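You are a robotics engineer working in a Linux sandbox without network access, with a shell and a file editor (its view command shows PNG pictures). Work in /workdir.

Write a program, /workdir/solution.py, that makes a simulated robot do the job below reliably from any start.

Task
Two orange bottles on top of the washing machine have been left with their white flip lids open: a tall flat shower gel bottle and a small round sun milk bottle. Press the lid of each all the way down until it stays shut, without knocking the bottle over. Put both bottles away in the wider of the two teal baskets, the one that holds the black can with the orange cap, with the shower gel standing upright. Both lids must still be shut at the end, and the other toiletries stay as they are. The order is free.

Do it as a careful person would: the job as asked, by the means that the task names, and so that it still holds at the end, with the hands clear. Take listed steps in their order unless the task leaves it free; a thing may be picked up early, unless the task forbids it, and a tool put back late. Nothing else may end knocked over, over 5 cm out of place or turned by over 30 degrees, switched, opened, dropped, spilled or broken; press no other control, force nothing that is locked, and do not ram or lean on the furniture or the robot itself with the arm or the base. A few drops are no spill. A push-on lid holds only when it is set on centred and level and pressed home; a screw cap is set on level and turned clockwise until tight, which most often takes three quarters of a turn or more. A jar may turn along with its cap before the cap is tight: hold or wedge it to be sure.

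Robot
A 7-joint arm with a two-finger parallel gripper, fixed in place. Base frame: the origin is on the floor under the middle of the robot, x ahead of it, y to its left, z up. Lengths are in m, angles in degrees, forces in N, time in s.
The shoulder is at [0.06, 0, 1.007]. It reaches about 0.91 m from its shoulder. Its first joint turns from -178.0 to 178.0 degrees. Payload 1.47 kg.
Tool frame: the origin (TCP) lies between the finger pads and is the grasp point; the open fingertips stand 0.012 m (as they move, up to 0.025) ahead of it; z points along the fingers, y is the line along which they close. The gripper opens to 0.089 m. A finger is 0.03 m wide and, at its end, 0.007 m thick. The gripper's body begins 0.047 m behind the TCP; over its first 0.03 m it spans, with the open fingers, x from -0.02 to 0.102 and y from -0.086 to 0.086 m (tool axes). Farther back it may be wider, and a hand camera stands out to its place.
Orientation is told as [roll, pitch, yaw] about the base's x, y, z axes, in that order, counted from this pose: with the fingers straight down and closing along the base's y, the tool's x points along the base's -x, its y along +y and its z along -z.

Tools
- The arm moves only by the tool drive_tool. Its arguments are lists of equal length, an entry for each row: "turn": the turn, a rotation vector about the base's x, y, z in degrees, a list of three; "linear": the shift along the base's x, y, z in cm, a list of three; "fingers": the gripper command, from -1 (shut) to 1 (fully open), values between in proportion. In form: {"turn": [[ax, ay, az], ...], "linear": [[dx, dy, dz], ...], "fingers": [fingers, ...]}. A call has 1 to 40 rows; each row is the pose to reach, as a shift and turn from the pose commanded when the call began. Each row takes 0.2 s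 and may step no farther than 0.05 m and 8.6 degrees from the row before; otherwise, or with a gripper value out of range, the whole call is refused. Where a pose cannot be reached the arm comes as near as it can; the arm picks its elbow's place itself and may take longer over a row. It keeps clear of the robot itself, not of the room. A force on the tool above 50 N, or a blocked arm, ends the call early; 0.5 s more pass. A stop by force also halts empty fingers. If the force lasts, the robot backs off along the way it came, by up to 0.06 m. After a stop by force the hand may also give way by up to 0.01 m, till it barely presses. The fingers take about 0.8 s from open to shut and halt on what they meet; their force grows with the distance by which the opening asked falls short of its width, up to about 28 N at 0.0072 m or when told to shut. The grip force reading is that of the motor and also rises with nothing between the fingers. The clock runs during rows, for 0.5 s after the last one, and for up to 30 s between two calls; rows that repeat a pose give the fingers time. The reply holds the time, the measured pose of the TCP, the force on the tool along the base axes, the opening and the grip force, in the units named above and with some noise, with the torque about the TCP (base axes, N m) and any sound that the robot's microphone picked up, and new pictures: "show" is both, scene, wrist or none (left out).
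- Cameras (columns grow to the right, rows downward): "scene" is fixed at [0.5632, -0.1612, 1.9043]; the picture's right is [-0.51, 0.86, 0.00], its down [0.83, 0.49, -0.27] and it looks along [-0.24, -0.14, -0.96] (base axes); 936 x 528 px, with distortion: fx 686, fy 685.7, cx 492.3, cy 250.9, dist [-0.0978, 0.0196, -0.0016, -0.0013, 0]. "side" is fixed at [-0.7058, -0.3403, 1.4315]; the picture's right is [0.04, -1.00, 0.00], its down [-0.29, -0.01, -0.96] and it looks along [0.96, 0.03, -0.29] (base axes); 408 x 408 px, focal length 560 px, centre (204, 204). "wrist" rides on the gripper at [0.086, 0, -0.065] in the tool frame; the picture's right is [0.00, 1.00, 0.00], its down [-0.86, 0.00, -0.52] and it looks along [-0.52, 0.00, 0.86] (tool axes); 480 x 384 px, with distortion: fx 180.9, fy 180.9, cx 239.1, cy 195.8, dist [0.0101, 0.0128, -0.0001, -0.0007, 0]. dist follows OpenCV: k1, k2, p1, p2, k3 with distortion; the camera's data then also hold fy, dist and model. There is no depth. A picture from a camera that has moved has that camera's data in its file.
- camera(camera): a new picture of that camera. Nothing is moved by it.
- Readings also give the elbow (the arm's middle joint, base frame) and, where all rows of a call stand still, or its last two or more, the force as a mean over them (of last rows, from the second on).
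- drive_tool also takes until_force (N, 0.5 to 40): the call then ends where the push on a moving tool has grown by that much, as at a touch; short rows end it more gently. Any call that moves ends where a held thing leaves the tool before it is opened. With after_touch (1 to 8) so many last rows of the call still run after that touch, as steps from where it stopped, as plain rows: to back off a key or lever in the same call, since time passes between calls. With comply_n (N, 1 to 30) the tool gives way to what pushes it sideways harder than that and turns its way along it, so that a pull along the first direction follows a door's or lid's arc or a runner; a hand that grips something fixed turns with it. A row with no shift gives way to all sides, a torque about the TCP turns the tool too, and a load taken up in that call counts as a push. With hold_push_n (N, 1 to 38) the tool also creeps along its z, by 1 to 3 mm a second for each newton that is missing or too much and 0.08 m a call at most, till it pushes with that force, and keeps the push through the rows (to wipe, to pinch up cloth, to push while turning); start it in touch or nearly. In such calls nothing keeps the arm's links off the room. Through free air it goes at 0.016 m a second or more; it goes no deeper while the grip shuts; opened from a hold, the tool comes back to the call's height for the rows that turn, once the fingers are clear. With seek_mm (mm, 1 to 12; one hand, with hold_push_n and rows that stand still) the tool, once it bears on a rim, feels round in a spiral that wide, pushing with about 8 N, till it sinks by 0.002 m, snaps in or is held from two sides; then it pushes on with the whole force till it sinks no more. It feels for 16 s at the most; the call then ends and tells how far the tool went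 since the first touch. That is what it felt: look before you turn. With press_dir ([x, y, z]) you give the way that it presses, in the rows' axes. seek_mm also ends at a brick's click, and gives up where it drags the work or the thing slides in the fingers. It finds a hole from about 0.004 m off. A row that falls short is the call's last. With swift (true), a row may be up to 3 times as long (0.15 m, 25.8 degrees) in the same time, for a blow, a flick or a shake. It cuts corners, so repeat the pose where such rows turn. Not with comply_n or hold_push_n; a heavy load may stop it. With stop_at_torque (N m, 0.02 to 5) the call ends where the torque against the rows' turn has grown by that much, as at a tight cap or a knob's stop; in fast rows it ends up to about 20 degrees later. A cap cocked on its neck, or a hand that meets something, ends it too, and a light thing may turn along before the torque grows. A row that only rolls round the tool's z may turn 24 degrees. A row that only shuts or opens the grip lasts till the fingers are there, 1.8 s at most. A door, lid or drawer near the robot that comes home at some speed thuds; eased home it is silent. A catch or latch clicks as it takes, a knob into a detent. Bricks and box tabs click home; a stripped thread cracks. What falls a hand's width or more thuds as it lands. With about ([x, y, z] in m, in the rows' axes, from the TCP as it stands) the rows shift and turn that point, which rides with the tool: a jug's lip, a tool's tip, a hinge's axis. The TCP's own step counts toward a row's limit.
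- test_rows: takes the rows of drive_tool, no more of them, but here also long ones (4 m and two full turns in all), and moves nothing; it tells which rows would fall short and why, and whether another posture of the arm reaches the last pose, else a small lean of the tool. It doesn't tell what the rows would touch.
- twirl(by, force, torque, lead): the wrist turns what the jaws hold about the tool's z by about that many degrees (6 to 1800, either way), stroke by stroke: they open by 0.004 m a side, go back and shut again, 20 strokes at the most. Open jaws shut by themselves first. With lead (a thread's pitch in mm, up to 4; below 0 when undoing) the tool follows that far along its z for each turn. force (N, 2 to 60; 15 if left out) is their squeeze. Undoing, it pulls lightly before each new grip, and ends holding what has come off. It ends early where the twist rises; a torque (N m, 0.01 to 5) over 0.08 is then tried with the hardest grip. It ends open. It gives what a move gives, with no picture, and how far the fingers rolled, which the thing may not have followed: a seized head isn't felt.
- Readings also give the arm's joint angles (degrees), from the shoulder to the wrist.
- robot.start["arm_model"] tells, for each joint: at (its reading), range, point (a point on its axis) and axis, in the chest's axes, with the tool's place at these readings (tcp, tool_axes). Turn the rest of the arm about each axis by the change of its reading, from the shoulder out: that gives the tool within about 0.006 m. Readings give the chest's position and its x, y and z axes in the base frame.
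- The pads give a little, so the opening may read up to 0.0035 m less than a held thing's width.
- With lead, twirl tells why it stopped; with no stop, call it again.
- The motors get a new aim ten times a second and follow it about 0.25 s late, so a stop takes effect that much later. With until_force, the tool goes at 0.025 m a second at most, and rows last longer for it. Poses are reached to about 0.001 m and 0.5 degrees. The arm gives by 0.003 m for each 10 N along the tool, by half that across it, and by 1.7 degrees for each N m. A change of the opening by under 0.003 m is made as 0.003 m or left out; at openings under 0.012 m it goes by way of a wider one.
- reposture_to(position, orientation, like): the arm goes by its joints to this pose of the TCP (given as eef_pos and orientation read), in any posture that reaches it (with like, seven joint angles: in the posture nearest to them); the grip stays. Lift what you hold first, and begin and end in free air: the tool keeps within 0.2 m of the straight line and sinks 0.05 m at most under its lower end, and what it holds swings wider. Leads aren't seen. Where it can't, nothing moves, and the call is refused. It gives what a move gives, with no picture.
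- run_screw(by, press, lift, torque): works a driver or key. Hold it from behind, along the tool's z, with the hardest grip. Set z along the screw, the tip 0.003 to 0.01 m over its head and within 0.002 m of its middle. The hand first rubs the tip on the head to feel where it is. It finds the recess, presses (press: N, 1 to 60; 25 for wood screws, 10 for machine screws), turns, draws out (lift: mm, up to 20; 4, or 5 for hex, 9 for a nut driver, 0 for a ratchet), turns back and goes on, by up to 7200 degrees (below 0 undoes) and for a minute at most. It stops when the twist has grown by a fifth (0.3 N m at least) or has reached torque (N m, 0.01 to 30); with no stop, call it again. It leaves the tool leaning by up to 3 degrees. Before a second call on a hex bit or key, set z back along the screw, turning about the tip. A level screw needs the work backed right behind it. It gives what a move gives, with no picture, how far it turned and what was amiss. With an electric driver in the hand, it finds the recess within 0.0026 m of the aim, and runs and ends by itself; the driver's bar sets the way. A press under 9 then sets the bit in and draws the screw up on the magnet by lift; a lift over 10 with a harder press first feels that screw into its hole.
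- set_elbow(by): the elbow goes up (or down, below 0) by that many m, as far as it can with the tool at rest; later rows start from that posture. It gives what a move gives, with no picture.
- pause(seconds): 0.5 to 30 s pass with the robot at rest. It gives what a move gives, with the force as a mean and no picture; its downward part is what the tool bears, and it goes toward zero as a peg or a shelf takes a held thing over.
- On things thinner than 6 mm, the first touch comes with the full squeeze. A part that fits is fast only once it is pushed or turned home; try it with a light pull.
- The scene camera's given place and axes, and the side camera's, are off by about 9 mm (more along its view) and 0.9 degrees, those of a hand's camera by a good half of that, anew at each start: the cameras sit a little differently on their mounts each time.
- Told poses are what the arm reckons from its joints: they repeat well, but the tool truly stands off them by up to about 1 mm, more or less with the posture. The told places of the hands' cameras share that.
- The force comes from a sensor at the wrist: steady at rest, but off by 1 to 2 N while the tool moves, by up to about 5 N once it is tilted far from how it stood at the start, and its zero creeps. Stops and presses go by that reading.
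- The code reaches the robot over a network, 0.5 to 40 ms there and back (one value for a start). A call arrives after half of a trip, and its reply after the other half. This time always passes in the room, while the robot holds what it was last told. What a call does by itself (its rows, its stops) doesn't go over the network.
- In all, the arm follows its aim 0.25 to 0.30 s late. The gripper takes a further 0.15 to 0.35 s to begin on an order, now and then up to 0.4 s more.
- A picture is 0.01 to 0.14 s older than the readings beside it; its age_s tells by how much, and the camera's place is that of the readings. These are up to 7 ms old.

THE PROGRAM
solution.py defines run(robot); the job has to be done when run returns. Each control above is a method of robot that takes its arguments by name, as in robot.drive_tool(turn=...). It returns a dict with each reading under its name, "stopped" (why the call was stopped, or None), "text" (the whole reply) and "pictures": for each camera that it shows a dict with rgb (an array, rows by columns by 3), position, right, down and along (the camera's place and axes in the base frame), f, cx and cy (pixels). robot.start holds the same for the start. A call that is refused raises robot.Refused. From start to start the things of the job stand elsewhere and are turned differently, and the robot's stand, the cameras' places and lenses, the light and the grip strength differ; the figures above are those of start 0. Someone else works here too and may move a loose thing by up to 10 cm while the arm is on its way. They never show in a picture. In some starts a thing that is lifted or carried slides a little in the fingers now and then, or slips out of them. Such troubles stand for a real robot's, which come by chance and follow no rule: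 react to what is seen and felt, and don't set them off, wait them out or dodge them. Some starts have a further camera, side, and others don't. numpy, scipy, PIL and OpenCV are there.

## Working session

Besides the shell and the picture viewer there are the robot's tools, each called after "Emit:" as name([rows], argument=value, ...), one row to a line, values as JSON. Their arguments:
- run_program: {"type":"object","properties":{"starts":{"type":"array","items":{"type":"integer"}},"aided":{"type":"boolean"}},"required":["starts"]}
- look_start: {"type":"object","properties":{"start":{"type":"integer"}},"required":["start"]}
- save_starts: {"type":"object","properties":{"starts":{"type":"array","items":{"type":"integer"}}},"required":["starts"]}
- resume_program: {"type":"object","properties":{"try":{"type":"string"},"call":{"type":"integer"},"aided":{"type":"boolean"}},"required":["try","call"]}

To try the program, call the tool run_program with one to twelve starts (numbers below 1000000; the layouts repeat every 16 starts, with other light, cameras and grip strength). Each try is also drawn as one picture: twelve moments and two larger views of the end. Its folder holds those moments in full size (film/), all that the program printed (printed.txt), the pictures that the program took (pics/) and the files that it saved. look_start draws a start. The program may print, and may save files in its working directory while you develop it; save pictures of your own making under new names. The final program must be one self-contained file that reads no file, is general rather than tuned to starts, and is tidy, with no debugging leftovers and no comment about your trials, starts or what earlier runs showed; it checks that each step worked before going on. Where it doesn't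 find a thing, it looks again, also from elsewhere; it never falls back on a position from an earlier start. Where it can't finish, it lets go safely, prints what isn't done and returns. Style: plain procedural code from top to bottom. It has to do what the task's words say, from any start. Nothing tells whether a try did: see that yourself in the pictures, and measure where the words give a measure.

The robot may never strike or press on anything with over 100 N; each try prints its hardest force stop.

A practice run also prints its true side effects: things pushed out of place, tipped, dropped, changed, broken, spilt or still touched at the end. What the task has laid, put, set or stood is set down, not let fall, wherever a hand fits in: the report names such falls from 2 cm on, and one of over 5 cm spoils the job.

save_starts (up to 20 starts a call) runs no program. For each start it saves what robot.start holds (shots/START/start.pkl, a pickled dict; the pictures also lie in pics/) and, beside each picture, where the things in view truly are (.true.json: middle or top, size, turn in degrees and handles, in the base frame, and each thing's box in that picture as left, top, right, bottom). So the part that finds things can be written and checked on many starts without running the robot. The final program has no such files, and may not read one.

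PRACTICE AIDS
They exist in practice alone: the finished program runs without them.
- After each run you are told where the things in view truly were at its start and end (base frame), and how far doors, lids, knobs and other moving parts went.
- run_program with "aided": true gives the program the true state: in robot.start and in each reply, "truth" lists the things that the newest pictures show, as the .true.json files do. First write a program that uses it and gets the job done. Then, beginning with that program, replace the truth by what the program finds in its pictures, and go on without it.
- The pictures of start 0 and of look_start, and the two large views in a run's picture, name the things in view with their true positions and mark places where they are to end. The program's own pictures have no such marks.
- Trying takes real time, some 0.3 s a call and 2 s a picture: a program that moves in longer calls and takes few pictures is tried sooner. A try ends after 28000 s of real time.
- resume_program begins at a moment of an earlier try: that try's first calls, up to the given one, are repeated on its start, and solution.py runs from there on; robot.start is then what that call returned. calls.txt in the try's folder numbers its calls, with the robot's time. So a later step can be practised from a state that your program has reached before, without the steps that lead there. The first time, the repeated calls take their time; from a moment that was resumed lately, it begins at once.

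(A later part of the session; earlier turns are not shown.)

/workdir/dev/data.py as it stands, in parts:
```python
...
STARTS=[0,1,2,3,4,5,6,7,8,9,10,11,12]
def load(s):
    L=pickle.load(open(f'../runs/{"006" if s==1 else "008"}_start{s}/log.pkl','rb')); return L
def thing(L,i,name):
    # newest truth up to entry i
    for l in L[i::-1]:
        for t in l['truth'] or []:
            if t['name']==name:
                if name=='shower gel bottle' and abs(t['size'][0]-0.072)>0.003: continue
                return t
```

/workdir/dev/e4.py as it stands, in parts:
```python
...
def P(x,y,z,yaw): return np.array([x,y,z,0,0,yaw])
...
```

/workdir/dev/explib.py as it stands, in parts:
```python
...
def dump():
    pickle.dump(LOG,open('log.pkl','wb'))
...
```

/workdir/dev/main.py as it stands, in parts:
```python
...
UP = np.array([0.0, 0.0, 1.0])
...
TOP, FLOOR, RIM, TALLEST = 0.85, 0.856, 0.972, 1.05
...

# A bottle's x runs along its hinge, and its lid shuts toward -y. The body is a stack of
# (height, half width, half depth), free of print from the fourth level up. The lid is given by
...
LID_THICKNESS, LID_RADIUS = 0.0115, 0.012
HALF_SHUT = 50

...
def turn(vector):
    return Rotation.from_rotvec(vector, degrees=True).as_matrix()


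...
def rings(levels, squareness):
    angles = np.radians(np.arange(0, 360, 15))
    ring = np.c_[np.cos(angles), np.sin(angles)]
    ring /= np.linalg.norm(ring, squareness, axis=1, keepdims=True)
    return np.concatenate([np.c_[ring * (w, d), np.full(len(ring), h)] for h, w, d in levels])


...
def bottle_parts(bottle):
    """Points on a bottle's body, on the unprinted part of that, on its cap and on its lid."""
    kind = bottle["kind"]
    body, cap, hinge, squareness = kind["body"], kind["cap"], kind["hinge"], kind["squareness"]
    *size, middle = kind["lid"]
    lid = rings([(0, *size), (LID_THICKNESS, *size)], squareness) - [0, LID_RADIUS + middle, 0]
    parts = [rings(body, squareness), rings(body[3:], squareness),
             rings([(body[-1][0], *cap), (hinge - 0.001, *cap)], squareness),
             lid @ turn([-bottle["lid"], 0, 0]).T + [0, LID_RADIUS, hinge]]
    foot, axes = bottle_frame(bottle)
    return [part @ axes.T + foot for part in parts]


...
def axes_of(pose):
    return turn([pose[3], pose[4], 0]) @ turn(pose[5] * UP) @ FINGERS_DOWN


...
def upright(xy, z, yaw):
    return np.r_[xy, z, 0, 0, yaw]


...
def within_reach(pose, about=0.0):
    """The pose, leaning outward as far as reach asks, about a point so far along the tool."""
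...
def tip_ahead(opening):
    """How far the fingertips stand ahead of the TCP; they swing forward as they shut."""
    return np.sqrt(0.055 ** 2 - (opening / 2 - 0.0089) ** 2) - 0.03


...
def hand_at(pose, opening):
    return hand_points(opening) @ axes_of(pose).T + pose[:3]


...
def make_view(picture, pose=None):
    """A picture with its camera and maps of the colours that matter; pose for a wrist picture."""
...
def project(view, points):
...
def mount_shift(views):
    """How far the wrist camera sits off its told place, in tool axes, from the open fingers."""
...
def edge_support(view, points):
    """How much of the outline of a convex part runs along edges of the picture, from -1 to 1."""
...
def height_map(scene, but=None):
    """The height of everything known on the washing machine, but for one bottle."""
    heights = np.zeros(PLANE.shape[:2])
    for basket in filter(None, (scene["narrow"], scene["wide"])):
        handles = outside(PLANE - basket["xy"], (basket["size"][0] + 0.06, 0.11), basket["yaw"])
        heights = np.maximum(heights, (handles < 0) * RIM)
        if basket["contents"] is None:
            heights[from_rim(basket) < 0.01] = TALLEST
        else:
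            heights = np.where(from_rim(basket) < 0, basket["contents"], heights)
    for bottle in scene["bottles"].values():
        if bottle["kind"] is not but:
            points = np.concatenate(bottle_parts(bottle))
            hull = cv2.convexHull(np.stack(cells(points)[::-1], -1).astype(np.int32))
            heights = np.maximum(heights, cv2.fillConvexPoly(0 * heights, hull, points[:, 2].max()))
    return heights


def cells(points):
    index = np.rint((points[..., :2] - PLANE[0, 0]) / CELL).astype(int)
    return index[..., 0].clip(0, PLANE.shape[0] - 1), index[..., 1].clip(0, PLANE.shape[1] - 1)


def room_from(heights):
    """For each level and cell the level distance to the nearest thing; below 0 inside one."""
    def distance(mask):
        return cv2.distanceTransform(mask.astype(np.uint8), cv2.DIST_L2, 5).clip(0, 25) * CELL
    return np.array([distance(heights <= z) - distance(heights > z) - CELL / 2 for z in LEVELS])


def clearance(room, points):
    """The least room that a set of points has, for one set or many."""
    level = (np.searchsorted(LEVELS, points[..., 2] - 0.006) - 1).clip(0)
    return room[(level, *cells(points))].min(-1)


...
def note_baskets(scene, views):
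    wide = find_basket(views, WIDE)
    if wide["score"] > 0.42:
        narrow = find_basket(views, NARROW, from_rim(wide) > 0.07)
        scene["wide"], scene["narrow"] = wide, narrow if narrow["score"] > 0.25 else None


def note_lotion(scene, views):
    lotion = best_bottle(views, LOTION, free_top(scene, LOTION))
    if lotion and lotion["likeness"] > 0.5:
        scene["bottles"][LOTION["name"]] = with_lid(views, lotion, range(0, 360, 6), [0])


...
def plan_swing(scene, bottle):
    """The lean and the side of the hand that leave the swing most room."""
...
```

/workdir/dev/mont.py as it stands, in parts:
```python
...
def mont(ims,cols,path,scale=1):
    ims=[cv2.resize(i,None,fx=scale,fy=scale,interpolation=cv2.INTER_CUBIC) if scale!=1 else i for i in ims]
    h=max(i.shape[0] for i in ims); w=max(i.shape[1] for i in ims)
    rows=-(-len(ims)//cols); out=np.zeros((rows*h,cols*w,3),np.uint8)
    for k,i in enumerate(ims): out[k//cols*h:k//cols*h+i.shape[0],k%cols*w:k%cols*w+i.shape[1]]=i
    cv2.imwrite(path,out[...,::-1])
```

```bash
cd /workdir/dev; cat c14.py; echo ------; cat c13.py; echo ------; cat data.py; echo -----; cat mont.py; echo ----; cat see.py; ls ../runs | tail -30
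```

```text
from data import *; from mont import mont
import cv2
from main import *
ims=[]
for s in STARTS:
    L=load(s); mk=lambda tag:[make_view(l['pic'],l['q']) for l in L if l['tag']==tag]
    O=mk('gel_orbit'); sh=mount_shift(O[:4])
    for v in O: v['position']+=axes_of(v['pose'])@sh
    scene=dict(wide=None,narrow=None,bottles={}); note_baskets(scene,[make_view(L[0]['pic'])]); note_lotion(scene,O[::2]); b=scene['bottles'].get('lotion')
    if not b: print(s,'none'); continue
    t=thing(L,7,'lotion bottle'); print(s,((b['xy']-t['centre'][:2])*1000).round(1),b['yaw'],t['yaw'],likeness(O[::2],b).round(2))
    if s in(0,3,6):
      for v in O[::2]+O[1:2]:
        im=cv2.resize(v['rgb'],None,fx=2,fy=2,interpolation=cv2.INTER_CUBIC)
        for p,c in zip(bottle_parts(b),((0,255,0),(0,0,255),(255,255,0),(255,0,0))): cv2.polylines(im,[cv2.convexHull((project(v,p)*2+0.5).round().astype(np.int32))],True,c)
        ims.append(cv2.getRectSubPix(im,(340,340),tuple(map(float,2*project(v,np.r_[b['xy'],1.0])))))
mont(ims,5,'/tmp/a.png')
------
from data import *; from mont import mont
import main as m, time, cv2
from main import *
ims=[]
for s in (0,3,7,10,11):
    L=load(s); mk=lambda tag:[make_view(l['pic'],l['q']) for l in L if l['tag']==tag]
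    O=mk('gel_orbit'); B=mk('gel_basket'); t0=time.time(); sh=mount_shift(O[:4])
    for v in O+B: v['position']+=axes_of(v['pose'])@sh
    scene=dict(wide=None,narrow=None,lotion=None,bottles={}); note_baskets(scene,[make_view(L[0]['pic'])]); note_lotion(scene,O[::2])
    for k,n in((GEL,'shower gel bottle'),(MILK,'travel bottle')):
        t=thing(L,7,n); V=O[::2]; b=best_bottle(V,k,free_top(scene,k)); yaws=b["yaw"]+(np.array([0,180]) if k is GEL else np.arange(0,360,4))
        b=refine(V,with_lid(V,b,yaws,(0,50,65,80,100,115))); print(s,k['name'],((b['xy']-t['centre'][:2])*1000).round(1),round((b['yaw']-t['yaw']+180)%360-180),b['lid'],likeness(V,b).round(2)); scene['bottles'][k['name']]=b
    w=find_basket(B,WIDE); w=scene['wide']=find_basket(B,WIDE,True,w['yaw']+np.arange(-3,4)); w['contents']=contents_of(B,w)
    print('  lotion',((scene['lotion']-thing(L,7,'lotion bottle')['centre'][:2])*1000).round(),'basket',((w['xy']-thing(L,15,'big teal basket')['top'][:2])*1000).round(1),w['yaw'],w['score'],round(time.time()-t0,1))
    marks=[]
    for k,nk in((GEL,MILK),(MILK,None)):
        t0=time.time(); b=scene['bottles'][k['name']]; sw=plan_swing(scene,b); xy,yaw=plan_spot(scene,k,nk); room=room_from(height_map(scene,k)); P=[p+[*xy,FLOOR] for p in load_points(k,yaw)]
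        g=plan_grasp(scene,b,b['yaw']+(np.array([0,180]) if k is GEL else np.arange(0,360,15)),k['release']+0.012,yaw); way=plan_carry(scene,k,g,upright(xy,0,yaw))
        print('  ',k['name'],sw,((xy-w['xy'])@turn(w['yaw']*UP)[:2,:2]).round(3),round(yaw),[round(float(clearance(room,p)),4) for p in P],round(time.time()-t0,1),[int((q[2]-hold_height(k)-TOP)*1000) for q in way[::2]])
        H=height_map(scene); im=cv2.applyColorMap((ramp(H,0.84,1.06)*255).astype(np.uint8),cv2.COLORMAP_TURBO)[...,::-1].copy()
        for p in P+[np.array(way)[:,:3]]: p=p[p[:,2]<1.04] if p is P[1] else p; im[cells(p)]=255
        ims.append(cv2.resize(im[85:225,85:255],None,fx=2.4,fy=2.4,interpolation=cv2.INTER_NEAREST))
        scene['bottles'][k['name']]=dict(b,xy=xy,z=FLOOR,yaw=yaw,lid=0)
mont(ims[::2]+ims[1::2],5,'/tmp/a.png')
------
import pickle,os,numpy as np
STARTS=[0,1,2,3,4,5,6,7,8,9,10,11,12]
def load(s):
    L=pickle.load(open(f'../runs/{"006" if s==1 else "008"}_start{s}/log.pkl','rb')); return L
def thing(L,i,name):
    # newest truth up to entry i
    for l in L[i::-1]:
        for t in l['truth'] or []:
            if t['name']==name:
                if name=='shower gel bottle' and abs(t['size'][0]-0.072)>0.003: continue
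                return t
-----
import cv2,numpy as np,pickle,sys
def mont(ims,cols,path,scale=1):
    ims=[cv2.resize(i,None,fx=scale,fy=scale,interpolation=cv2.INTER_CUBIC) if scale!=1 else i for i in ims]
    h=max(i.shape[0] for i in ims); w=max(i.shape[1] for i in ims)
    rows=-(-len(ims)//cols); out=np.zeros((rows*h,cols*w,3),np.uint8)
    for k,i in enumerate(ims): out[k//cols*h:k//cols*h+i.shape[0],k%cols*w:k%cols*w+i.shape[1]]=i
    cv2.imwrite(path,out[...,::-1])
----
import itertools
import cv2, numpy as np
from scipy import ndimage
from scipy.optimize import least_squares
from scipy.spatial.transform import Rotation
from mo import UP, DOWN, turn, unit, axes_of
TOP=0.85; MODE=[0]
def ramp(v,a,b): return np.clip((v-a)/(b-a),0,1)
def view_of(picture, tool=None):
    rgb=cv2.GaussianBlur(picture['rgb'].astype(np.float32),(0,0),0.6)
    flat=rgb.reshape(-1,3)[::7]; grey=flat[(np.ptp(flat,axis=1)<0.25*flat.max(1))&(flat.max(1)>40)]
    rgb/=np.median(grey/grey.mean(1,keepdims=True),axis=0)
    r,g,b=cv2.split(rgb)
    hue=(g-b)/np.maximum(r-b,1)
    v=dict(picture,tool=tool,rgb=rgb,raw=picture['rgb'])
    pure=ramp((r-b)/(r+b+15),0.25,0.45)*ramp(hue,0.1,0.22)*ramp(hue,0.66,0.56)
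    near=np.ones((5,5),np.uint8)
    v['orange']=ramp((r-b)/(cv2.dilate(r-b,near).clip(10)),0.2,0.8)*cv2.dilate(pure,near) if MODE[0] else ramp((r-b)/(r+b+15),0.18,0.42)*ramp(hue,0.1,0.22)*ramp(hue,0.66,0.56)
    v['pink']=ramp((r-g)/(r+g+15),0.06,0.14)*ramp((b-g)/np.maximum(r-g,1),0.1,0.25)*ramp((r-b)/(r+b+15),0.02,0.06)
    r,g,b=cv2.split(cv2.GaussianBlur(rgb,(0,0),1.0))
    v['teal']=ramp((b-r)/(b+r+6),0.1,0.22)*ramp((g-r)/np.maximum(b-r,1),0.42,0.55)
    v['grey']=np.log(rgb.mean(2)+10)
    v['told']=np.array(picture['position'],float),np.array([picture['right'],picture['down'],picture['along']],float).T
    v['position'],v['axes']=v['told']
    return v
def remount(views,m):
    for v in views:
        if v['tool'] is not None:
            v['position']=v['told'][0]+v['tool']@m[:3]; v['axes']=turn(v['tool']@m[3:])@v['told'][1]
def project(v,points):
    p=(points-v['position'])@v['axes']
    z=np.maximum(p[...,2],0.01); x=np.clip(p[...,0]/z,-2.2,2.2); y=np.clip(p[...,1]/z,-2.2,2.2)
    k1,k2,p1,p2,k3=v.get('dist',np.zeros(5)); r2=x*x+y*y; s=1+r2*(k1+r2*(k2+r2*k3))
    return np.stack([v['cx']+v['f']*(x*s+2*p1*x*y+p2*(r2+2*x*x)),v['cy']+v.get('fy',v['f'])*(y*s+2*p2*x*y+p1*(r2+2*y*y))],-1)
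def rings(levels,power=2.):
    a=np.radians(np.arange(0,360,15)); c,s=np.cos(a),np.sin(a); k=(np.abs(c)**power+np.abs(s)**power)**(-1/power)
    return np.concatenate([np.c_[w*c*k,d*s*k,np.full(len(a),h)] for h,w,d in levels])
def window(v,points,margin):
    p=project(v,points); h,w=v['orange'].shape
    lo=np.clip(p.min(0)-margin,0,[w-2,h-2]).astype(int); hi=np.clip(p.max(0)+margin,lo+2,[w,h]).astype(int)
    return lo,hi
def cover(v,points,box):
    lo,hi=box; im=np.zeros(((hi-lo)*3)[::-1],np.uint8)
    p=((project(v,points)-lo)*3+1)*16
    cv2.fillConvexPoly(im,cv2.convexHull(p.round().astype(np.int32)),255,cv2.LINE_8,4)
    return cv2.resize(im,tuple(hi-lo),interpolation=cv2.INTER_AREA)/np.float32(255)
def sample(image,pixels):
    p=pixels.reshape(-1,2); return ndimage.map_coordinates(image,[p[:,1],p[:,0]],order=1,mode='nearest').reshape(pixels.shape[:-1])
def grid(*spans): return np.stack(np.meshgrid(*spans,indexing='ij'),-1).reshape(-1,len(spans))
FINGER_EDGE=np.array([(0.015,y,0.0114,1,0,1) for y in(0.0465,0.048,0.0495)]+[(x,0.045,0.012,0,-1,0) for x in(0.008,0.002,-0.004)]+[(-0.015,0.045,z,-1,-1,0) for z in(0.002,-0.006,-0.014)]+[(0.015,0.0518,z,0,1,0) for z in(0.008,0.005)])
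def mount_shift(views):
    v=dict(views[0]); v['position'],v['axes']=v['told']; bright=np.log(np.mean([w['rgb'].mean(2) for w in views],axis=0)+5)
    e=np.r_[FINGER_EDGE,FINGER_EDGE*[1,-1,1,1,-1,1]]; best=np.zeros(3)
    for step,n in((0.0015,15),(0.0003,6)):
        c=best+grid(*[np.arange(-n,n+1)*step]*3)
        def at(s): return sample(bright,project(v,v['tcp']+(e[:,:3]+s*e[:,3:]-c[:,None])@v['tool'].T))
        d=0.0005+step/2; sc=np.minimum(at(d)-at(-d),0.8).mean(1); best=c[sc.argmax()]
    return best
GEL=dict(name='shower gel',power=2.6,body=[(0,0.035,0.0175),(0.01,0.036,0.0185),(0.085,0.036,0.0185),(0.11,0.0335,0.017),(0.134,0.0288,0.014),(0.147,0.0223,0.0125)],plain=3,cap=(0.023,0.0128),hinge=0.163)
MILK=dict(name='sun milk',power=2.,body=[(0,0.018,0.018),(0.005,0.019,0.019),(0.04,0.019,0.019),(0.049,0.0175,0.0175),(0.058,0.015,0.015),(0.0672,0.012,0.012)],plain=3,cap=(0.0125,0.0125),hinge=0.083)
def shape(kind,lid_angle):
    key=('shape',lid_angle)
    if key not in kind:
        w,d=kind['cap']; n=kind['power']
        lid=(rings([(0,w,d),(0.0115,w,d)],n)-[0,0.012,0])@turn([-lid_angle,0,0]).T+[0,0.012,kind['hinge']]
        kind[key]=[rings(kind['body'],n),rings(kind['body'][kind['plain']:],n),rings([(kind['body'][-1][0],w,d),(kind['hinge']-0.001,w,d)],n),lid]
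    return kind[key]
def frame(b):
    R=turn([0,0,b['yaw']])
    if not b.get('lying'): return np.array([b['x'],b['y'],b.get('z',TOP)]),R
    R=R@turn([-90,0,0]); return np.array([b['x'],b['y'],b.get('z',TOP)+b['kind']['body'][1][2]])-R[:,2]*b['kind']['hinge']/2,R
def parts(b):
    o,R=frame(b); return [p@R.T+o for p in shape(b['kind'],b['lid'])]
def expected(v,box,P):
    body,plain,cap,lid=[cover(v,p,box) for p in P]; free=(1-cap)*(1-lid)
    return v['orange'][box[0][1]:box[1][1],box[0][0]:box[1][0]],cv2.GaussianBlur(plain*free,(0,0),0.8),cv2.GaussianBlur(body*free,(0,0),0.8)
def misfit(views,boxes,b):
    P=parts(b); out=[]
    for v,box in zip(views,boxes):
        seen,least,most=expected(v,box,P); out.append((seen-np.clip(seen,least,most)).ravel())
    return np.concatenate(out)
def match(views,b):
    P=parts(b); s=[]
    for v in views:
        seen,least,most=expected(v,window(v,P[0],4),P); want=0.35*least+0.65*most
        s.append(2*(want*seen).sum()/((want*want+seen*seen).sum()+10))
    return np.mean(s)
def settle(f,x,steps,rounds=8):
    x=np.array(x,float)
    for _ in range(rounds):
        J=np.stack([f(x+d/2)-f(x-d/2) for d in np.diag(steps)],1)
        d=-np.linalg.solve(J.T@J+0.5*np.eye(len(x)),J.T@f(x)); x+=d*steps*min(1,5/max(np.abs(d).max(),1e-9))
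        if np.abs(d).max()<0.05: break
    return x
def refine(views,b):
    keys=('x','y','yaw') if b['kind'] is GEL or b.get('lying') else ('x','y')
    boxes=[window(v,parts(b)[0],8) for v in views]
    x=settle(lambda x:misfit(views,boxes,dict(b,**dict(zip(keys,x)))),[b[k] for k in keys],np.array([0.001,0.001,2.])[:len(keys)])
    return dict(b,**dict(zip(keys,x)))
def edge_support(v,points):
    hull=cv2.convexHull(project(v,points).astype(np.float32))[:,0]; hull=np.r_[hull,hull[:1]]
    s=np.r_[0,np.cumsum(np.linalg.norm(np.diff(hull,axis=0),axis=1))]; t=np.linspace(0,s[-1],48,endpoint=False)
    p=np.c_[np.interp(t,s,hull[:,0]),np.interp(t,s,hull[:,1])]
    along=np.roll(p,-1,0)-np.roll(p,1,0); along/=np.linalg.norm(along,axis=1)[:,None]+1e-9; across=along[:,::-1]*[1,-1]
    a,b,c,d=sample(v['grey'],p+1.1*np.array([across,-across,along,-along])[:,:]) 
    return np.mean(np.tanh((np.abs(a-b)-np.abs(c-d))/0.06))
def lid_scores(views,b,yaws,w=0.0):
    boxes=[window(v,parts(b)[0],3) for v in views]; E=[];O=[]
    for y in yaws:
        c=dict(b,yaw=y); E.append(np.mean([edge_support(v,parts(c)[3]) for v in views])); r=misfit(views,boxes,c); O.append(r@r/len(views))
    return np.array(E),np.array(O)
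CELL=0.004; XS=np.arange(-0.1,1.0,CELL); YS=np.arange(-1.0,1.0,CELL); PLANE=grid(XS,YS).reshape(len(XS),len(YS),2)
def in_sight(v,points):
    p=project(v,points); h,w=v['orange'].shape
    if v['tool'] is not None: h=project(v,v['tcp']+v['tool']@[0.015,0,0.012])[1]
    return p,(p[...,0]>0)&(p[...,0]<w-1)&(p[...,1]>0)&(p[...,1]<h-1)&((points-v['position'])@v['axes'][:,2]>0.02)
def from_above(views,colour,z,unseen=0):
    points=np.dstack([PLANE,np.full(PLANE.shape[:2],z)]); total=count=0
    for v in views:
        p,ok=in_sight(v,points); total=total+ok*(2*sample(v[colour],p)-1); count=count+ok
    return np.where(count>0,total/np.maximum(count,1),unseen).astype(np.float32)
def outside(xy,size,yaw,corner=0.04):
    d=np.abs(xy@turn([0,0,yaw])[:2,:2])-np.array(size)/2+corner
    return np.linalg.norm(np.maximum(d,0),axis=-1)+np.minimum(d.max(-1),0)-corner
def find_rim(teal,size,yaws,allowed=True,corner=0.04):
    k=np.arange(-52,53)*CELL; xy=grid(k,k).reshape(len(k),len(k),2); best=dict(score=-1)
    for yaw in yaws:
        d=outside(xy,size,yaw,corner); inner=np.exp(-((d+0.007)/0.006)**2); outer=np.exp(-((d-0.007)/0.006)**2)
        s=cv2.filter2D(teal,-1,(inner/inner.sum()-outer/outer.sum())/2,borderType=cv2.BORDER_CONSTANT)*allowed
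        if s.max()>best['score']:
            i,j=np.unravel_index(s.argmax(),s.shape); w=np.maximum(s[i-1:i+2,j-1:j+2]-s[i-1:i+2,j-1:j+2].min(),1e-9)**2
            best=dict(score=s.max(),xy=(PLANE[i-1:i+2,j-1:j+2]*w[...,None]).sum((0,1))/w.sum(),yaw=yaw,size=size)
    return best
WIDE=(0.266,0.246); NARROW=(0.28,0.2); RIM=0.972
def peaks(views,colour,z,allowed,count):
    m=cv2.GaussianBlur(from_above(views,colour,z,-1),(0,0),3)
    i,j=np.nonzero((m==cv2.dilate(m,np.ones((9,9),np.uint8)))&(m>-0.8)&allowed)
    return PLANE[i,j][np.argsort(-m[i,j])[:count]]
def search(views,kind,allowed,lying=False):
    best=None
    for x,y in peaks(views,'orange',TOP+(0.02 if lying else 0.55*kind['hinge']),allowed,4):
        yaws=range(0,360,20) if lying else range(0,180,30) if kind is GEL else [0]
        b=max((dict(kind=kind,x=x,y=y,yaw=yaw,lid=0,lying=lying) for yaw in yaws),key=lambda b:match(views,b))
        b=refine(views,refine(views,b)); b['match']=match(views,b)
        if best is None or b['match']>best['match']: best=b
    return best
002_start0
003_start8
004_start14
005_start14
006_start1
007_start4
008_start0
008_start10
008_start11
008_start12
008_start2
008_start3
008_start4
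008_start5
008_start6
008_start7
008_start8
008_start9
```

View /workdir/start0/pics/000_scene.png

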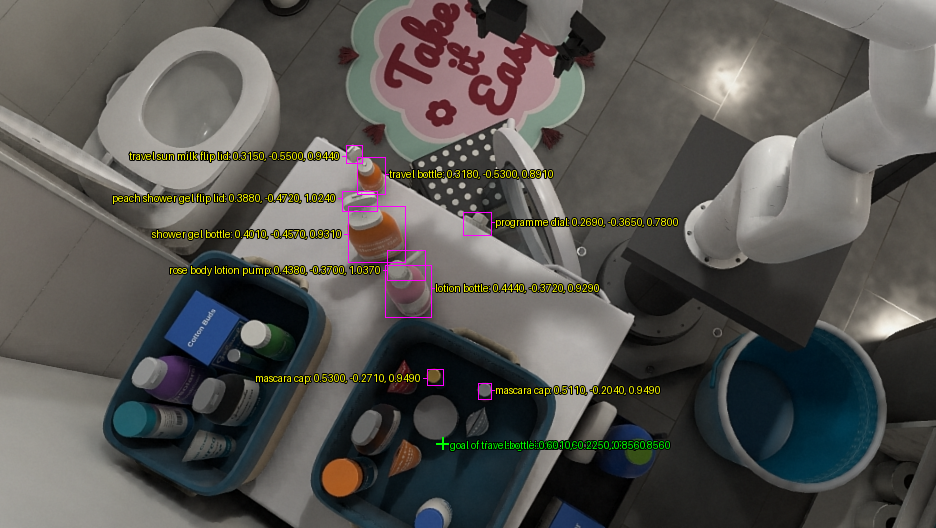

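```bash
cd /workdir/dev; cat > c15.py <<'EOF'
from data import *; from mont import mont
import cv2,itertools
import main as m
from main import *
D=[]
for s in STARTS:
    L=load(s); mk=lambda tag:[make_view(l['pic'],l['q']) for l in L if l['tag']==tag]
    O=mk('gel_orbit'); sh=mount_shift(O[:4])
    for v in O: v['position']+=axes_of(v['pose'])@sh
    scene=dict(wide=None,narrow=None,bottles={}); note_baskets(scene,[make_view(L[0]['pic'])]); note_lotion(scene,O[::2]); b=scene['bottles'].get('lotion')
    t=thing(L,7,'lotion bottle'); p=thing(L,7,'rose body lotion pump')
    D.append((O,b,t,p))
    if s<3: print(t,p)
pickle.dump(D,open('/tmp/lot.pkl','wb'))
ims=[]
for O,b,t,p in D[:3]:
    for v in O:
        im=cv2.resize(v['rgb'],None,fx=3,fy=3,interpolation=cv2.INTER_CUBIC)
        ims.append(cv2.getRectSubPix(im,(240,300),tuple(map(float,3*project(v,np.r_[b['xy'],1.02])))))
mont(ims,8,'/tmp/a.png')
EOF
python c15.py
```

```text
{'name': 'lotion bottle', 'centre': [0.444, -0.372, 0.929], 'size': [0.054, 0.054, 0.159], 'yaw': -110.0, 'tilt': 0, 'foot_top_z': [0.85, 1.009]} {'name': 'rose body lotion pump', 'centre': [0.438, -0.37, 1.037], 'handles': [[0.444, -0.372, 1.045]], 'moves': 'slides', 'axis': [0.0, 0.0, -1.0], 'now': -0.0, 'shut_open': [0.0, 0.012]}
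{'name': 'lotion bottle', 'centre': [0.456, -0.372, 0.929], 'size': [0.054, 0.054, 0.159], 'yaw': -110.0, 'tilt': 0, 'foot_top_z': [0.85, 1.009]} {'name': 'rose body lotion pump', 'centre': [0.45, -0.37, 1.037], 'handles': [[0.456, -0.372, 1.045]], 'moves': 'slides', 'axis': [0.0, 0.0, -1.0], 'now': -0.0, 'shut_open': [0.0, 0.012]}
{'name': 'lotion bottle', 'centre': [0.429, -0.272, 0.929], 'size': [0.054, 0.054, 0.159], 'yaw': -110.0, 'tilt': 0, 'foot_top_z': [0.85, 1.009]} {'name': 'rose body lotion pump', 'centre': [0.423, -0.27, 1.037], 'handles': [[0.429, -0.272, 1.045]], 'moves': 'slides', 'axis': [0.0, 0.0, -1.0], 'now': -0.0, 'shut_open': [0.0, 0.012]}
```

View /tmp/a.png

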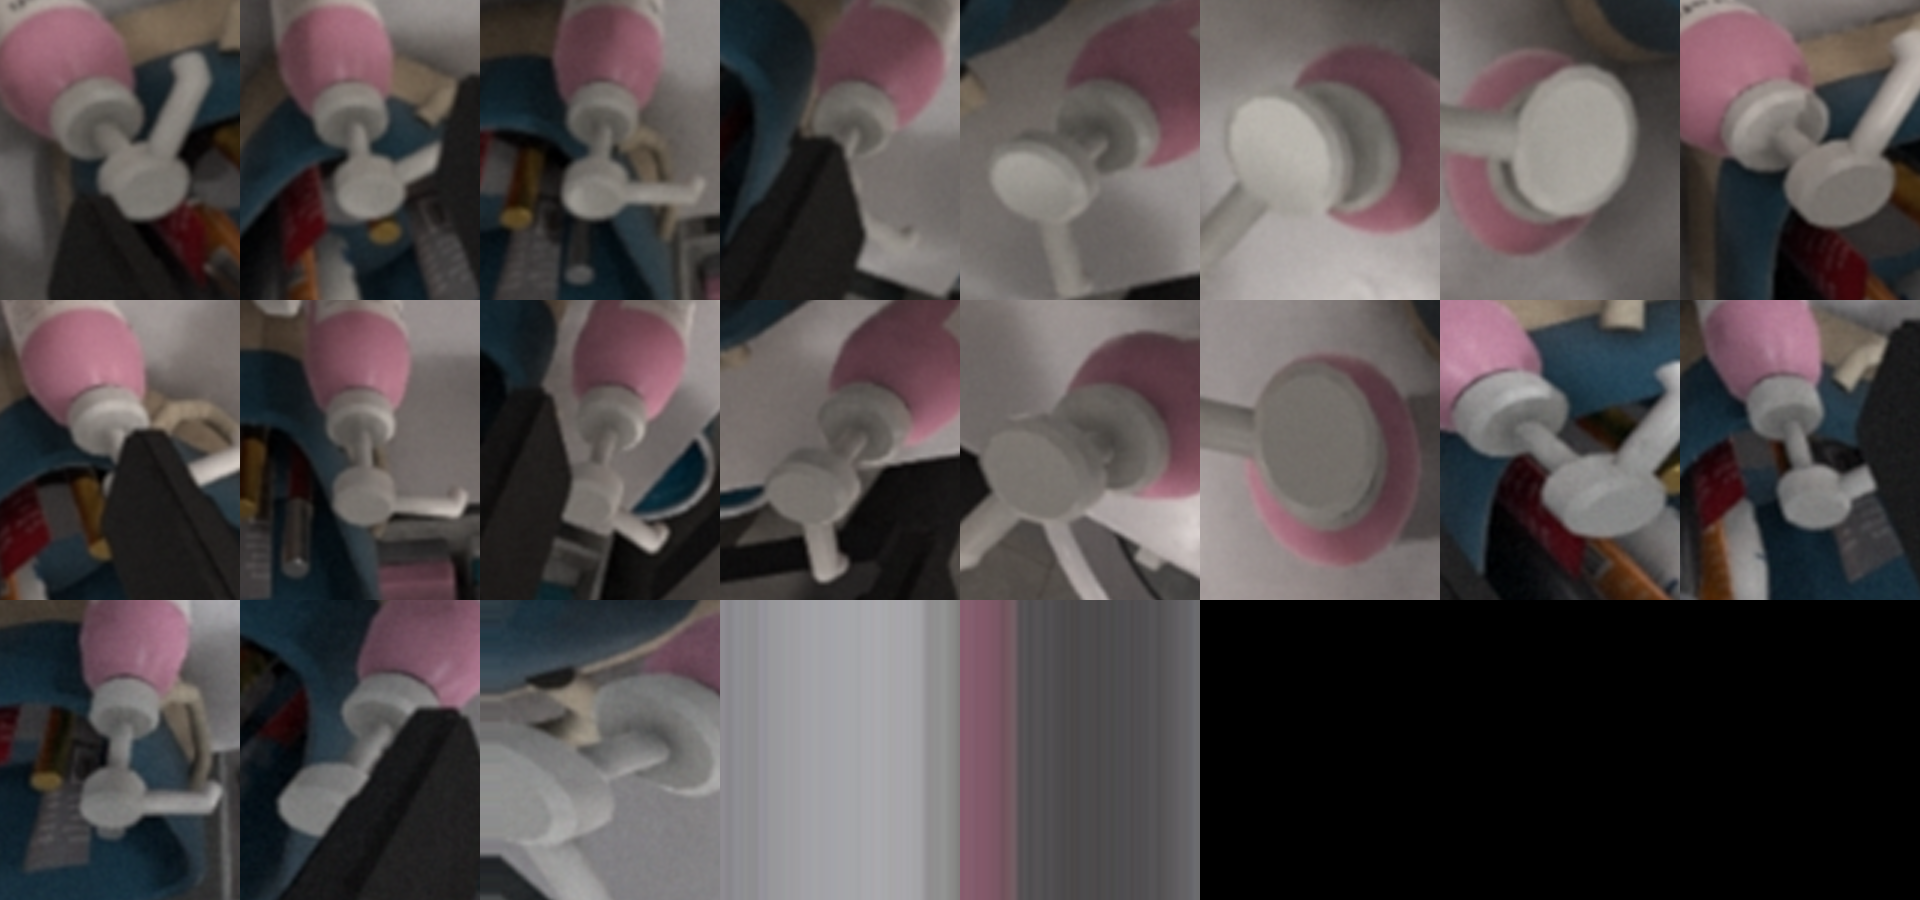

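```bash
cd /workdir/dev; cat > c16.py <<'EOF'
import pickle,itertools
from main import *
D=pickle.load(open('/tmp/lot.pkl','rb'))
def bar(xy,yaw,h,r,L,drop):
    a=np.radians(np.arange(0,360,45)); P=np.concatenate([np.c_[r*np.cos(a),np.full(8,-y),h-d+r*np.sin(a)] for y,d in((0.014,0),(L,drop))])
    return P@turn(yaw*UP).T+[*xy,TOP]
for h,r,L,drop in itertools.product((0.182,0.185,0.188,0.191),(0.004,),(0.042,),(0,0.003)):
    out=[];mg=[]
    for O,b,t,p in D:
        Y=np.arange(0,360,4); S=np.array([sum(edge_support(v,bar(b['xy'],y,h,r,L,drop)) for v in O[::2]) for y in Y])
        out.append(int(Y[S.argmax()])); mg.append(S.max()-S[np.abs(Y-250)>25].max())
    print(h,r,L,drop,out,np.round(np.min(mg),2),np.round(np.mean(mg),2))
EOF
python c16.py
```

```text
0.182 0.004 0.042 0 [248, 252, 336, 248, 248, 264, 248, 232, 240, 352, 144, 248, 228] 0.0 0.25
0.182 0.004 0.042 0.003 [232, 240, 336, 352, 248, 260, 248, 160, 240, 352, 144, 248, 224] 0.0 0.24
0.185 0.004 0.042 0 [248, 244, 336, 0, 248, 248, 244, 244, 248, 244, 244, 248, 232] 0.0 0.45
0.185 0.004 0.042 0.003 [244, 244, 336, 244, 240, 248, 240, 244, 248, 240, 240, 248, 232] 0.0 0.48
0.188 0.004 0.042 0 [252, 248, 252, 172, 252, 252, 248, 252, 252, 252, 252, 252, 252] 0.0 0.57
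0.188 0.004 0.042 0.003 [248, 252, 248, 244, 252, 248, 244, 248, 252, 248, 248, 248, 248] 0.11 0.71
0.191 0.004 0.042 0 [168, 252, 264, 172, 252, 256, 172, 260, 168, 260, 256, 256, 260] 0.0 0.32
0.191 0.004 0.042 0.003 [252, 252, 260, 172, 252, 256, 176, 256, 168, 228, 252, 252, 252] 0.0 0.56
```

```bash
cd /workdir/dev; python - <<'EOF'
s=open('main.py').read()
old=s[s.index("# A bottle's x runs"):s.index("HALF_SHUT = 50")]
new='''# A bottle's x runs along its hinge, and its lid shuts toward -y. Body and lid are stacks of
# (height, half width, half depth); the body is free of print from its fourth level up.
# The lotion is only in the way, and its "lid" is the spout that overhangs it.
GEL = dict(name="shower gel", colour="orange", squareness=2.6,
           body=[(0, 0.035, 0.0175), (0.01, 0.036, 0.0185), (0.085, 0.036, 0.0185),
                 (0.11, 0.0335, 0.017), (0.134, 0.0288, 0.014), (0.147, 0.0223, 0.0125)],
           cap=(0.023, 0.0128), hinge=0.163, overhang=0,
           lid=[(0, 0.023, 0.0128), (0.0115, 0.023, 0.0128)],
           pinch=0.044, hold=0.117, release=0.048)
MILK = dict(name="sun milk", colour="orange", squareness=2.0,
            body=[(0, 0.018, 0.018), (0.005, 0.019, 0.019), (0.04, 0.019, 0.019),
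                  (0.049, 0.0175, 0.0175), (0.058, 0.015, 0.015), (0.067, 0.012, 0.012)],
            cap=(0.0125, 0.0125), hinge=0.083, overhang=0,
            lid=[(0, 0.0125, 0.0125), (0.0115, 0.0125, 0.0125)],
            pinch=0.024, hold=0.058, release=0.042)
LOTION = dict(name="lotion", colour="pink", squareness=2.0,
              body=[(0, 0.026, 0.026), (0.005, 0.027, 0.027), (0.09, 0.027, 0.027),
                    (0.105, 0.027, 0.027), (0.125, 0.022, 0.022), (0.142, 0.014, 0.014)],
              cap=(0.014, 0.014), hinge=0.197, overhang=0.02,
              lid=[(-0.0135, 0.003, 0.024), (-0.01, 0.0045, 0.024), (-0.0065, 0.003, 0.024)])
LID_THICKNESS, LID_RADIUS = 0.0115, 0.012
'''
s=s.replace(old,new)
s=s.replace('''    *size, middle = kind["lid"]
    lid = rings([(0, *size), (LID_THICKNESS, *size)], squareness) - [0, LID_RADIUS + middle, 0]
''','''    lid = rings(kind["lid"], squareness) - [0, LID_RADIUS + kind["overhang"], 0]
''')
s=s.replace('''            points = np.concatenate(bottle_parts(bottle))
            hull = cv2.convexHull(np.stack(cells(points)[::-1], -1).astype(np.int32))
            heights = np.maximum(heights, cv2.fillConvexPoly(0 * heights, hull, points[:, 2].max()))
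''','''            for part in bottle_parts(bottle):
                hull = cv2.convexHull(np.stack(cells(part)[::-1], -1).astype(np.int32))
                heights = np.maximum(heights, cv2.fillConvexPoly(0 * heights, hull, part[:, 2].max()))
''')
open('main.py','w').write(s)
EOF
cat > c16.py <<'EOF'
import pickle,itertools
from main import *
D=pickle.load(open('/tmp/lot.pkl','rb'))
for h,w,d,o,t in itertools.product((-0.011,-0.01,-0.009),(0.0045,),(0.016,0.024),(0,),(0.002,0.003)):
    k=dict(LOTION,lid=[(h-t,w*0.7,d),(h,w,d),(h+t,w*0.7,d)],overhang=0.044-d)
    out=[];mg=[]
    for O,b,t_,p in D:
        Y=np.arange(0,360,6); S=np.array([sum(edge_support(v,bottle_parts(dict(b,kind=k,yaw=y))[3]) for v in O[::2]) for y in Y])
        out.append(int(Y[S.argmax()])); mg.append(S.max()-S[np.abs(Y-250)>25].max())
    print(h,w,d,t,out,np.round(np.min(mg),2),np.round(np.mean(mg),2))
EOF
python c16.py
```

```text
-0.011 0.0045 0.016 0.002 [246, 246, 246, 252, 246, 252, 246, 246, 246, 246, 246, 252, 246] 0.2 0.54
-0.011 0.0045 0.016 0.003 [246, 252, 336, 252, 252, 264, 246, 246, 252, 246, 246, 252, 246] 0.0 0.31
-0.011 0.0045 0.024 0.002 [246, 246, 336, 180, 252, 252, 246, 156, 246, 180, 246, 246, 246] 0.0 0.27
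-0.011 0.0045 0.024 0.003 [246, 252, 336, 168, 252, 258, 180, 132, 246, 174, 138, 246, 180] 0.0 0.14
-0.01 0.0045 0.016 0.002 [252, 252, 246, 246, 252, 246, 246, 246, 252, 246, 246, 252, 246] 0.09 0.53
-0.01 0.0045 0.016 0.003 [252, 252, 336, 252, 252, 276, 246, 252, 252, 348, 252, 252, 252] 0.0 0.37
-0.01 0.0045 0.024 0.002 [246, 252, 336, 180, 252, 246, 246, 156, 252, 180, 246, 252, 246] 0.0 0.26
-0.01 0.0045 0.024 0.003 [252, 252, 336, 174, 252, 258, 246, 132, 252, 348, 252, 252, 180] 0.0 0.19
-0.009 0.0045 0.016 0.002 [252, 252, 252, 252, 252, 258, 246, 252, 252, 252, 252, 252, 252] 0.17 0.61
-0.009 0.0045 0.016 0.003 [252, 252, 336, 258, 252, 252, 246, 252, 252, 252, 252, 252, 252] 0.0 0.43
-0.009 0.0045 0.024 0.002 [252, 252, 336, 174, 252, 252, 252, 132, 252, 348, 252, 252, 252] 0.0 0.32
-0.009 0.0045 0.024 0.003 [252, 252, 336, 174, 252, 252, 174, 132, 252, 348, 252, 252, 180] 0.0 0.19
```

```bash
cd /workdir/dev; python - <<'EOF'
s=open('main.py').read()
s=s.replace("hinge=0.197, overhang=0.02,","hinge=0.197, overhang=0.028,")
s=s.replace("lid=[(-0.0135, 0.003, 0.024), (-0.01, 0.0045, 0.024), (-0.0065, 0.003, 0.024)])","lid=[(-0.0115, 0.003, 0.016), (-0.0095, 0.0045, 0.016), (-0.0075, 0.003, 0.016)])")
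open('main.py','w').write(s)
s=open('c13.py').read()
s=s.replace("scene['lotion']","scene['bottles']['lotion']['xy']").replace("lotion=None,","")
open('c13.py','w').write(s)
EOF
python c13.py
```

```text
0 shower gel [-0.1  0.2] 3 100 [0.93 0.9  0.82 0.83]
0 sun milk [ 0.9 -0. ] -3 100 [0.83 0.84 0.83 0.72]
  lotion [1. 0.] basket [ 1.2 -0.6] 4 0.6948025 5.4Traceback (most recent call last):
  File "/workdir/dev/c13.py", line 18, in <module>
    g=plan_grasp(scene,b,b['yaw']+(np.array([0,180]) if k is GEL else np.arange(0,360,15)),k['release']+0.012,yaw); way=plan_carry(scene,k,g,upright(xy,0,yaw))
  File "/workdir/dev/main.py", line 817, in plan_grasp
    raise RuntimeError("there is no room for the hand around it")
RuntimeError: there is no room for the hand around it
```

```bash
cd /workdir/dev; cat > c17.py <<'EOF'
import pickle,json,glob
from main import *
import main as m
for s in range(16):
    T=json.load(open(glob.glob(f'../shots/{s}/pics/*scene*.true.json')[0])); T=T['things'] if isinstance(T,dict) else T
    g={t['name']:t for t in T}
    if s==0: print(list(g))
    scene=dict(wide=None,narrow=None,bottles={})
    for k,n in((GEL,'shower gel bottle'),(MILK,'travel bottle'),(LOTION,'lotion bottle')):
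        c=[t for t in T if t['name']==n and (k is not GEL or abs(t['size'][0]-0.072)<0.003)]
        if c: scene['bottles'][k['name']]=dict(kind=k,xy=np.array(c[0]['centre'][:2]),z=TOP,yaw=c[0]['yaw'],lid=100*(k is not LOTION),lying=False)
    b=scene['bottles']['shower gel']; room=room_from(height_map(scene,GEL)); out=[]
    for hold in(0.117,0.129):
      for op in(0.06,0.052):
        out.append([round(float(clearance(room,hand_at(within_reach(upright(b['xy'],TOP+hold+tip_ahead(0.032),b['yaw']+f)),op)))*1000) for f in(0,180)])
    print(s,b['xy'],b['yaw'],out,plan_swing(scene,b))
EOF
python c17.py; grep -n "0.129\|0.068\|opening\|grip(" e4.py mo.py | head -40
```

```text
['peach shower gel flip lid', 'travel sun milk flip lid', 'shower gel bottle', 'big teal basket', 'travel bottle', 'rose body lotion pump', 'lotion bottle', 'programme dial', 'mascara cap']
0 [ 0.401 -0.457] 139.0 [[6, 6], [6, 6], [10, 10], [14, 14]] (-25, 180)
1 [ 0.45  -0.476] -97.0 [[-10, 59], [-10, 58], [59, 59], [58, 58]] (5, 180)
2 [ 0.36  -0.405] 97.0 [[86, 53], [87, 53], [86, 86], [87, 87]] (-25, 180)
3 [ 0.356 -0.44 ] 87.0 [[83, 2], [83, 2], [83, 83], [83, 83]] (-25, 180)
4 [ 0.376 -0.361] -97.0 [[98, 98], [98, 98], [98, 98], [98, 98]] (-25, 180)
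5 [ 0.32  -0.478] 174.0 [[47, 47], [50, 50], [53, 53], [56, 56]] (-10, 180)
6 [ 0.359 -0.4  ] 83.0 [[44, -10], [42, -10], [44, 44], [42, 42]] (-25, 180)
7 [ 0.331 -0.451] 127.0 [[60, 60], [60, 60], [64, 64], [65, 65]] (-25, 180)
8 [ 0.359 -0.424] -75.0 [[35, 46], [35, 46], [46, 46], [46, 46]] (-20, 180)
9 [ 0.347 -0.426] -133.0 [[53, 80], [53, 80], [80, 80], [80, 80]] (-15, 180)
10 [ 0.34  -0.479] -90.0 [[-11, 66], [-11, 66], [66, 66], [66, 66]] (-15, 180)
11 [ 0.338 -0.338] 87.0 [[-10, -10], [-10, -10], [-6, -6], [-6, -6]] (-25, 180)
12 [ 0.39  -0.332] -90.0 [[-10, 62], [-10, 62], [62, 62], [62, 62]] (-25, 180)
13 [ 0.357 -0.387] -102.0 [[-10, 75], [-10, 75], [75, 75], [75, 75]] (-25, 180)
14 [ 0.364 -0.344] 101.0 [[55, -13], [55, -13], [55, 55], [55, 55]] (-25, 180)
15 [ 0.331 -0.448] -121.0 [[14, 83], [14, 83], [83, 83], [83, 83]] (-15, 180)
e4.py:34:    print('grip',grip(A,W-0.006)); 
e4.py:36:    grip(A,W+0.02); go(A,qs[-1])
e4.py:48:    go(A,F(14,50)); grip(A,OPEN); snap(A,k+'_shut'); print('shut',A['T'][lid]['now'],(bottle(A,k)[0]-c).round(3))
e4.py:62:    go(A,g,step=0.02); f0=A['r']['ft_force']; print('grasp',grip(A,0)); A['held']=name
e4.py:78:    grip(A,0.05 if k=='gel' else 0.036); q=here(A); go(A,np.r_[q[:2],1.10,q[3:]]); snap(A,k+'_placed')
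mo.py:49:def grip(A,w):
```

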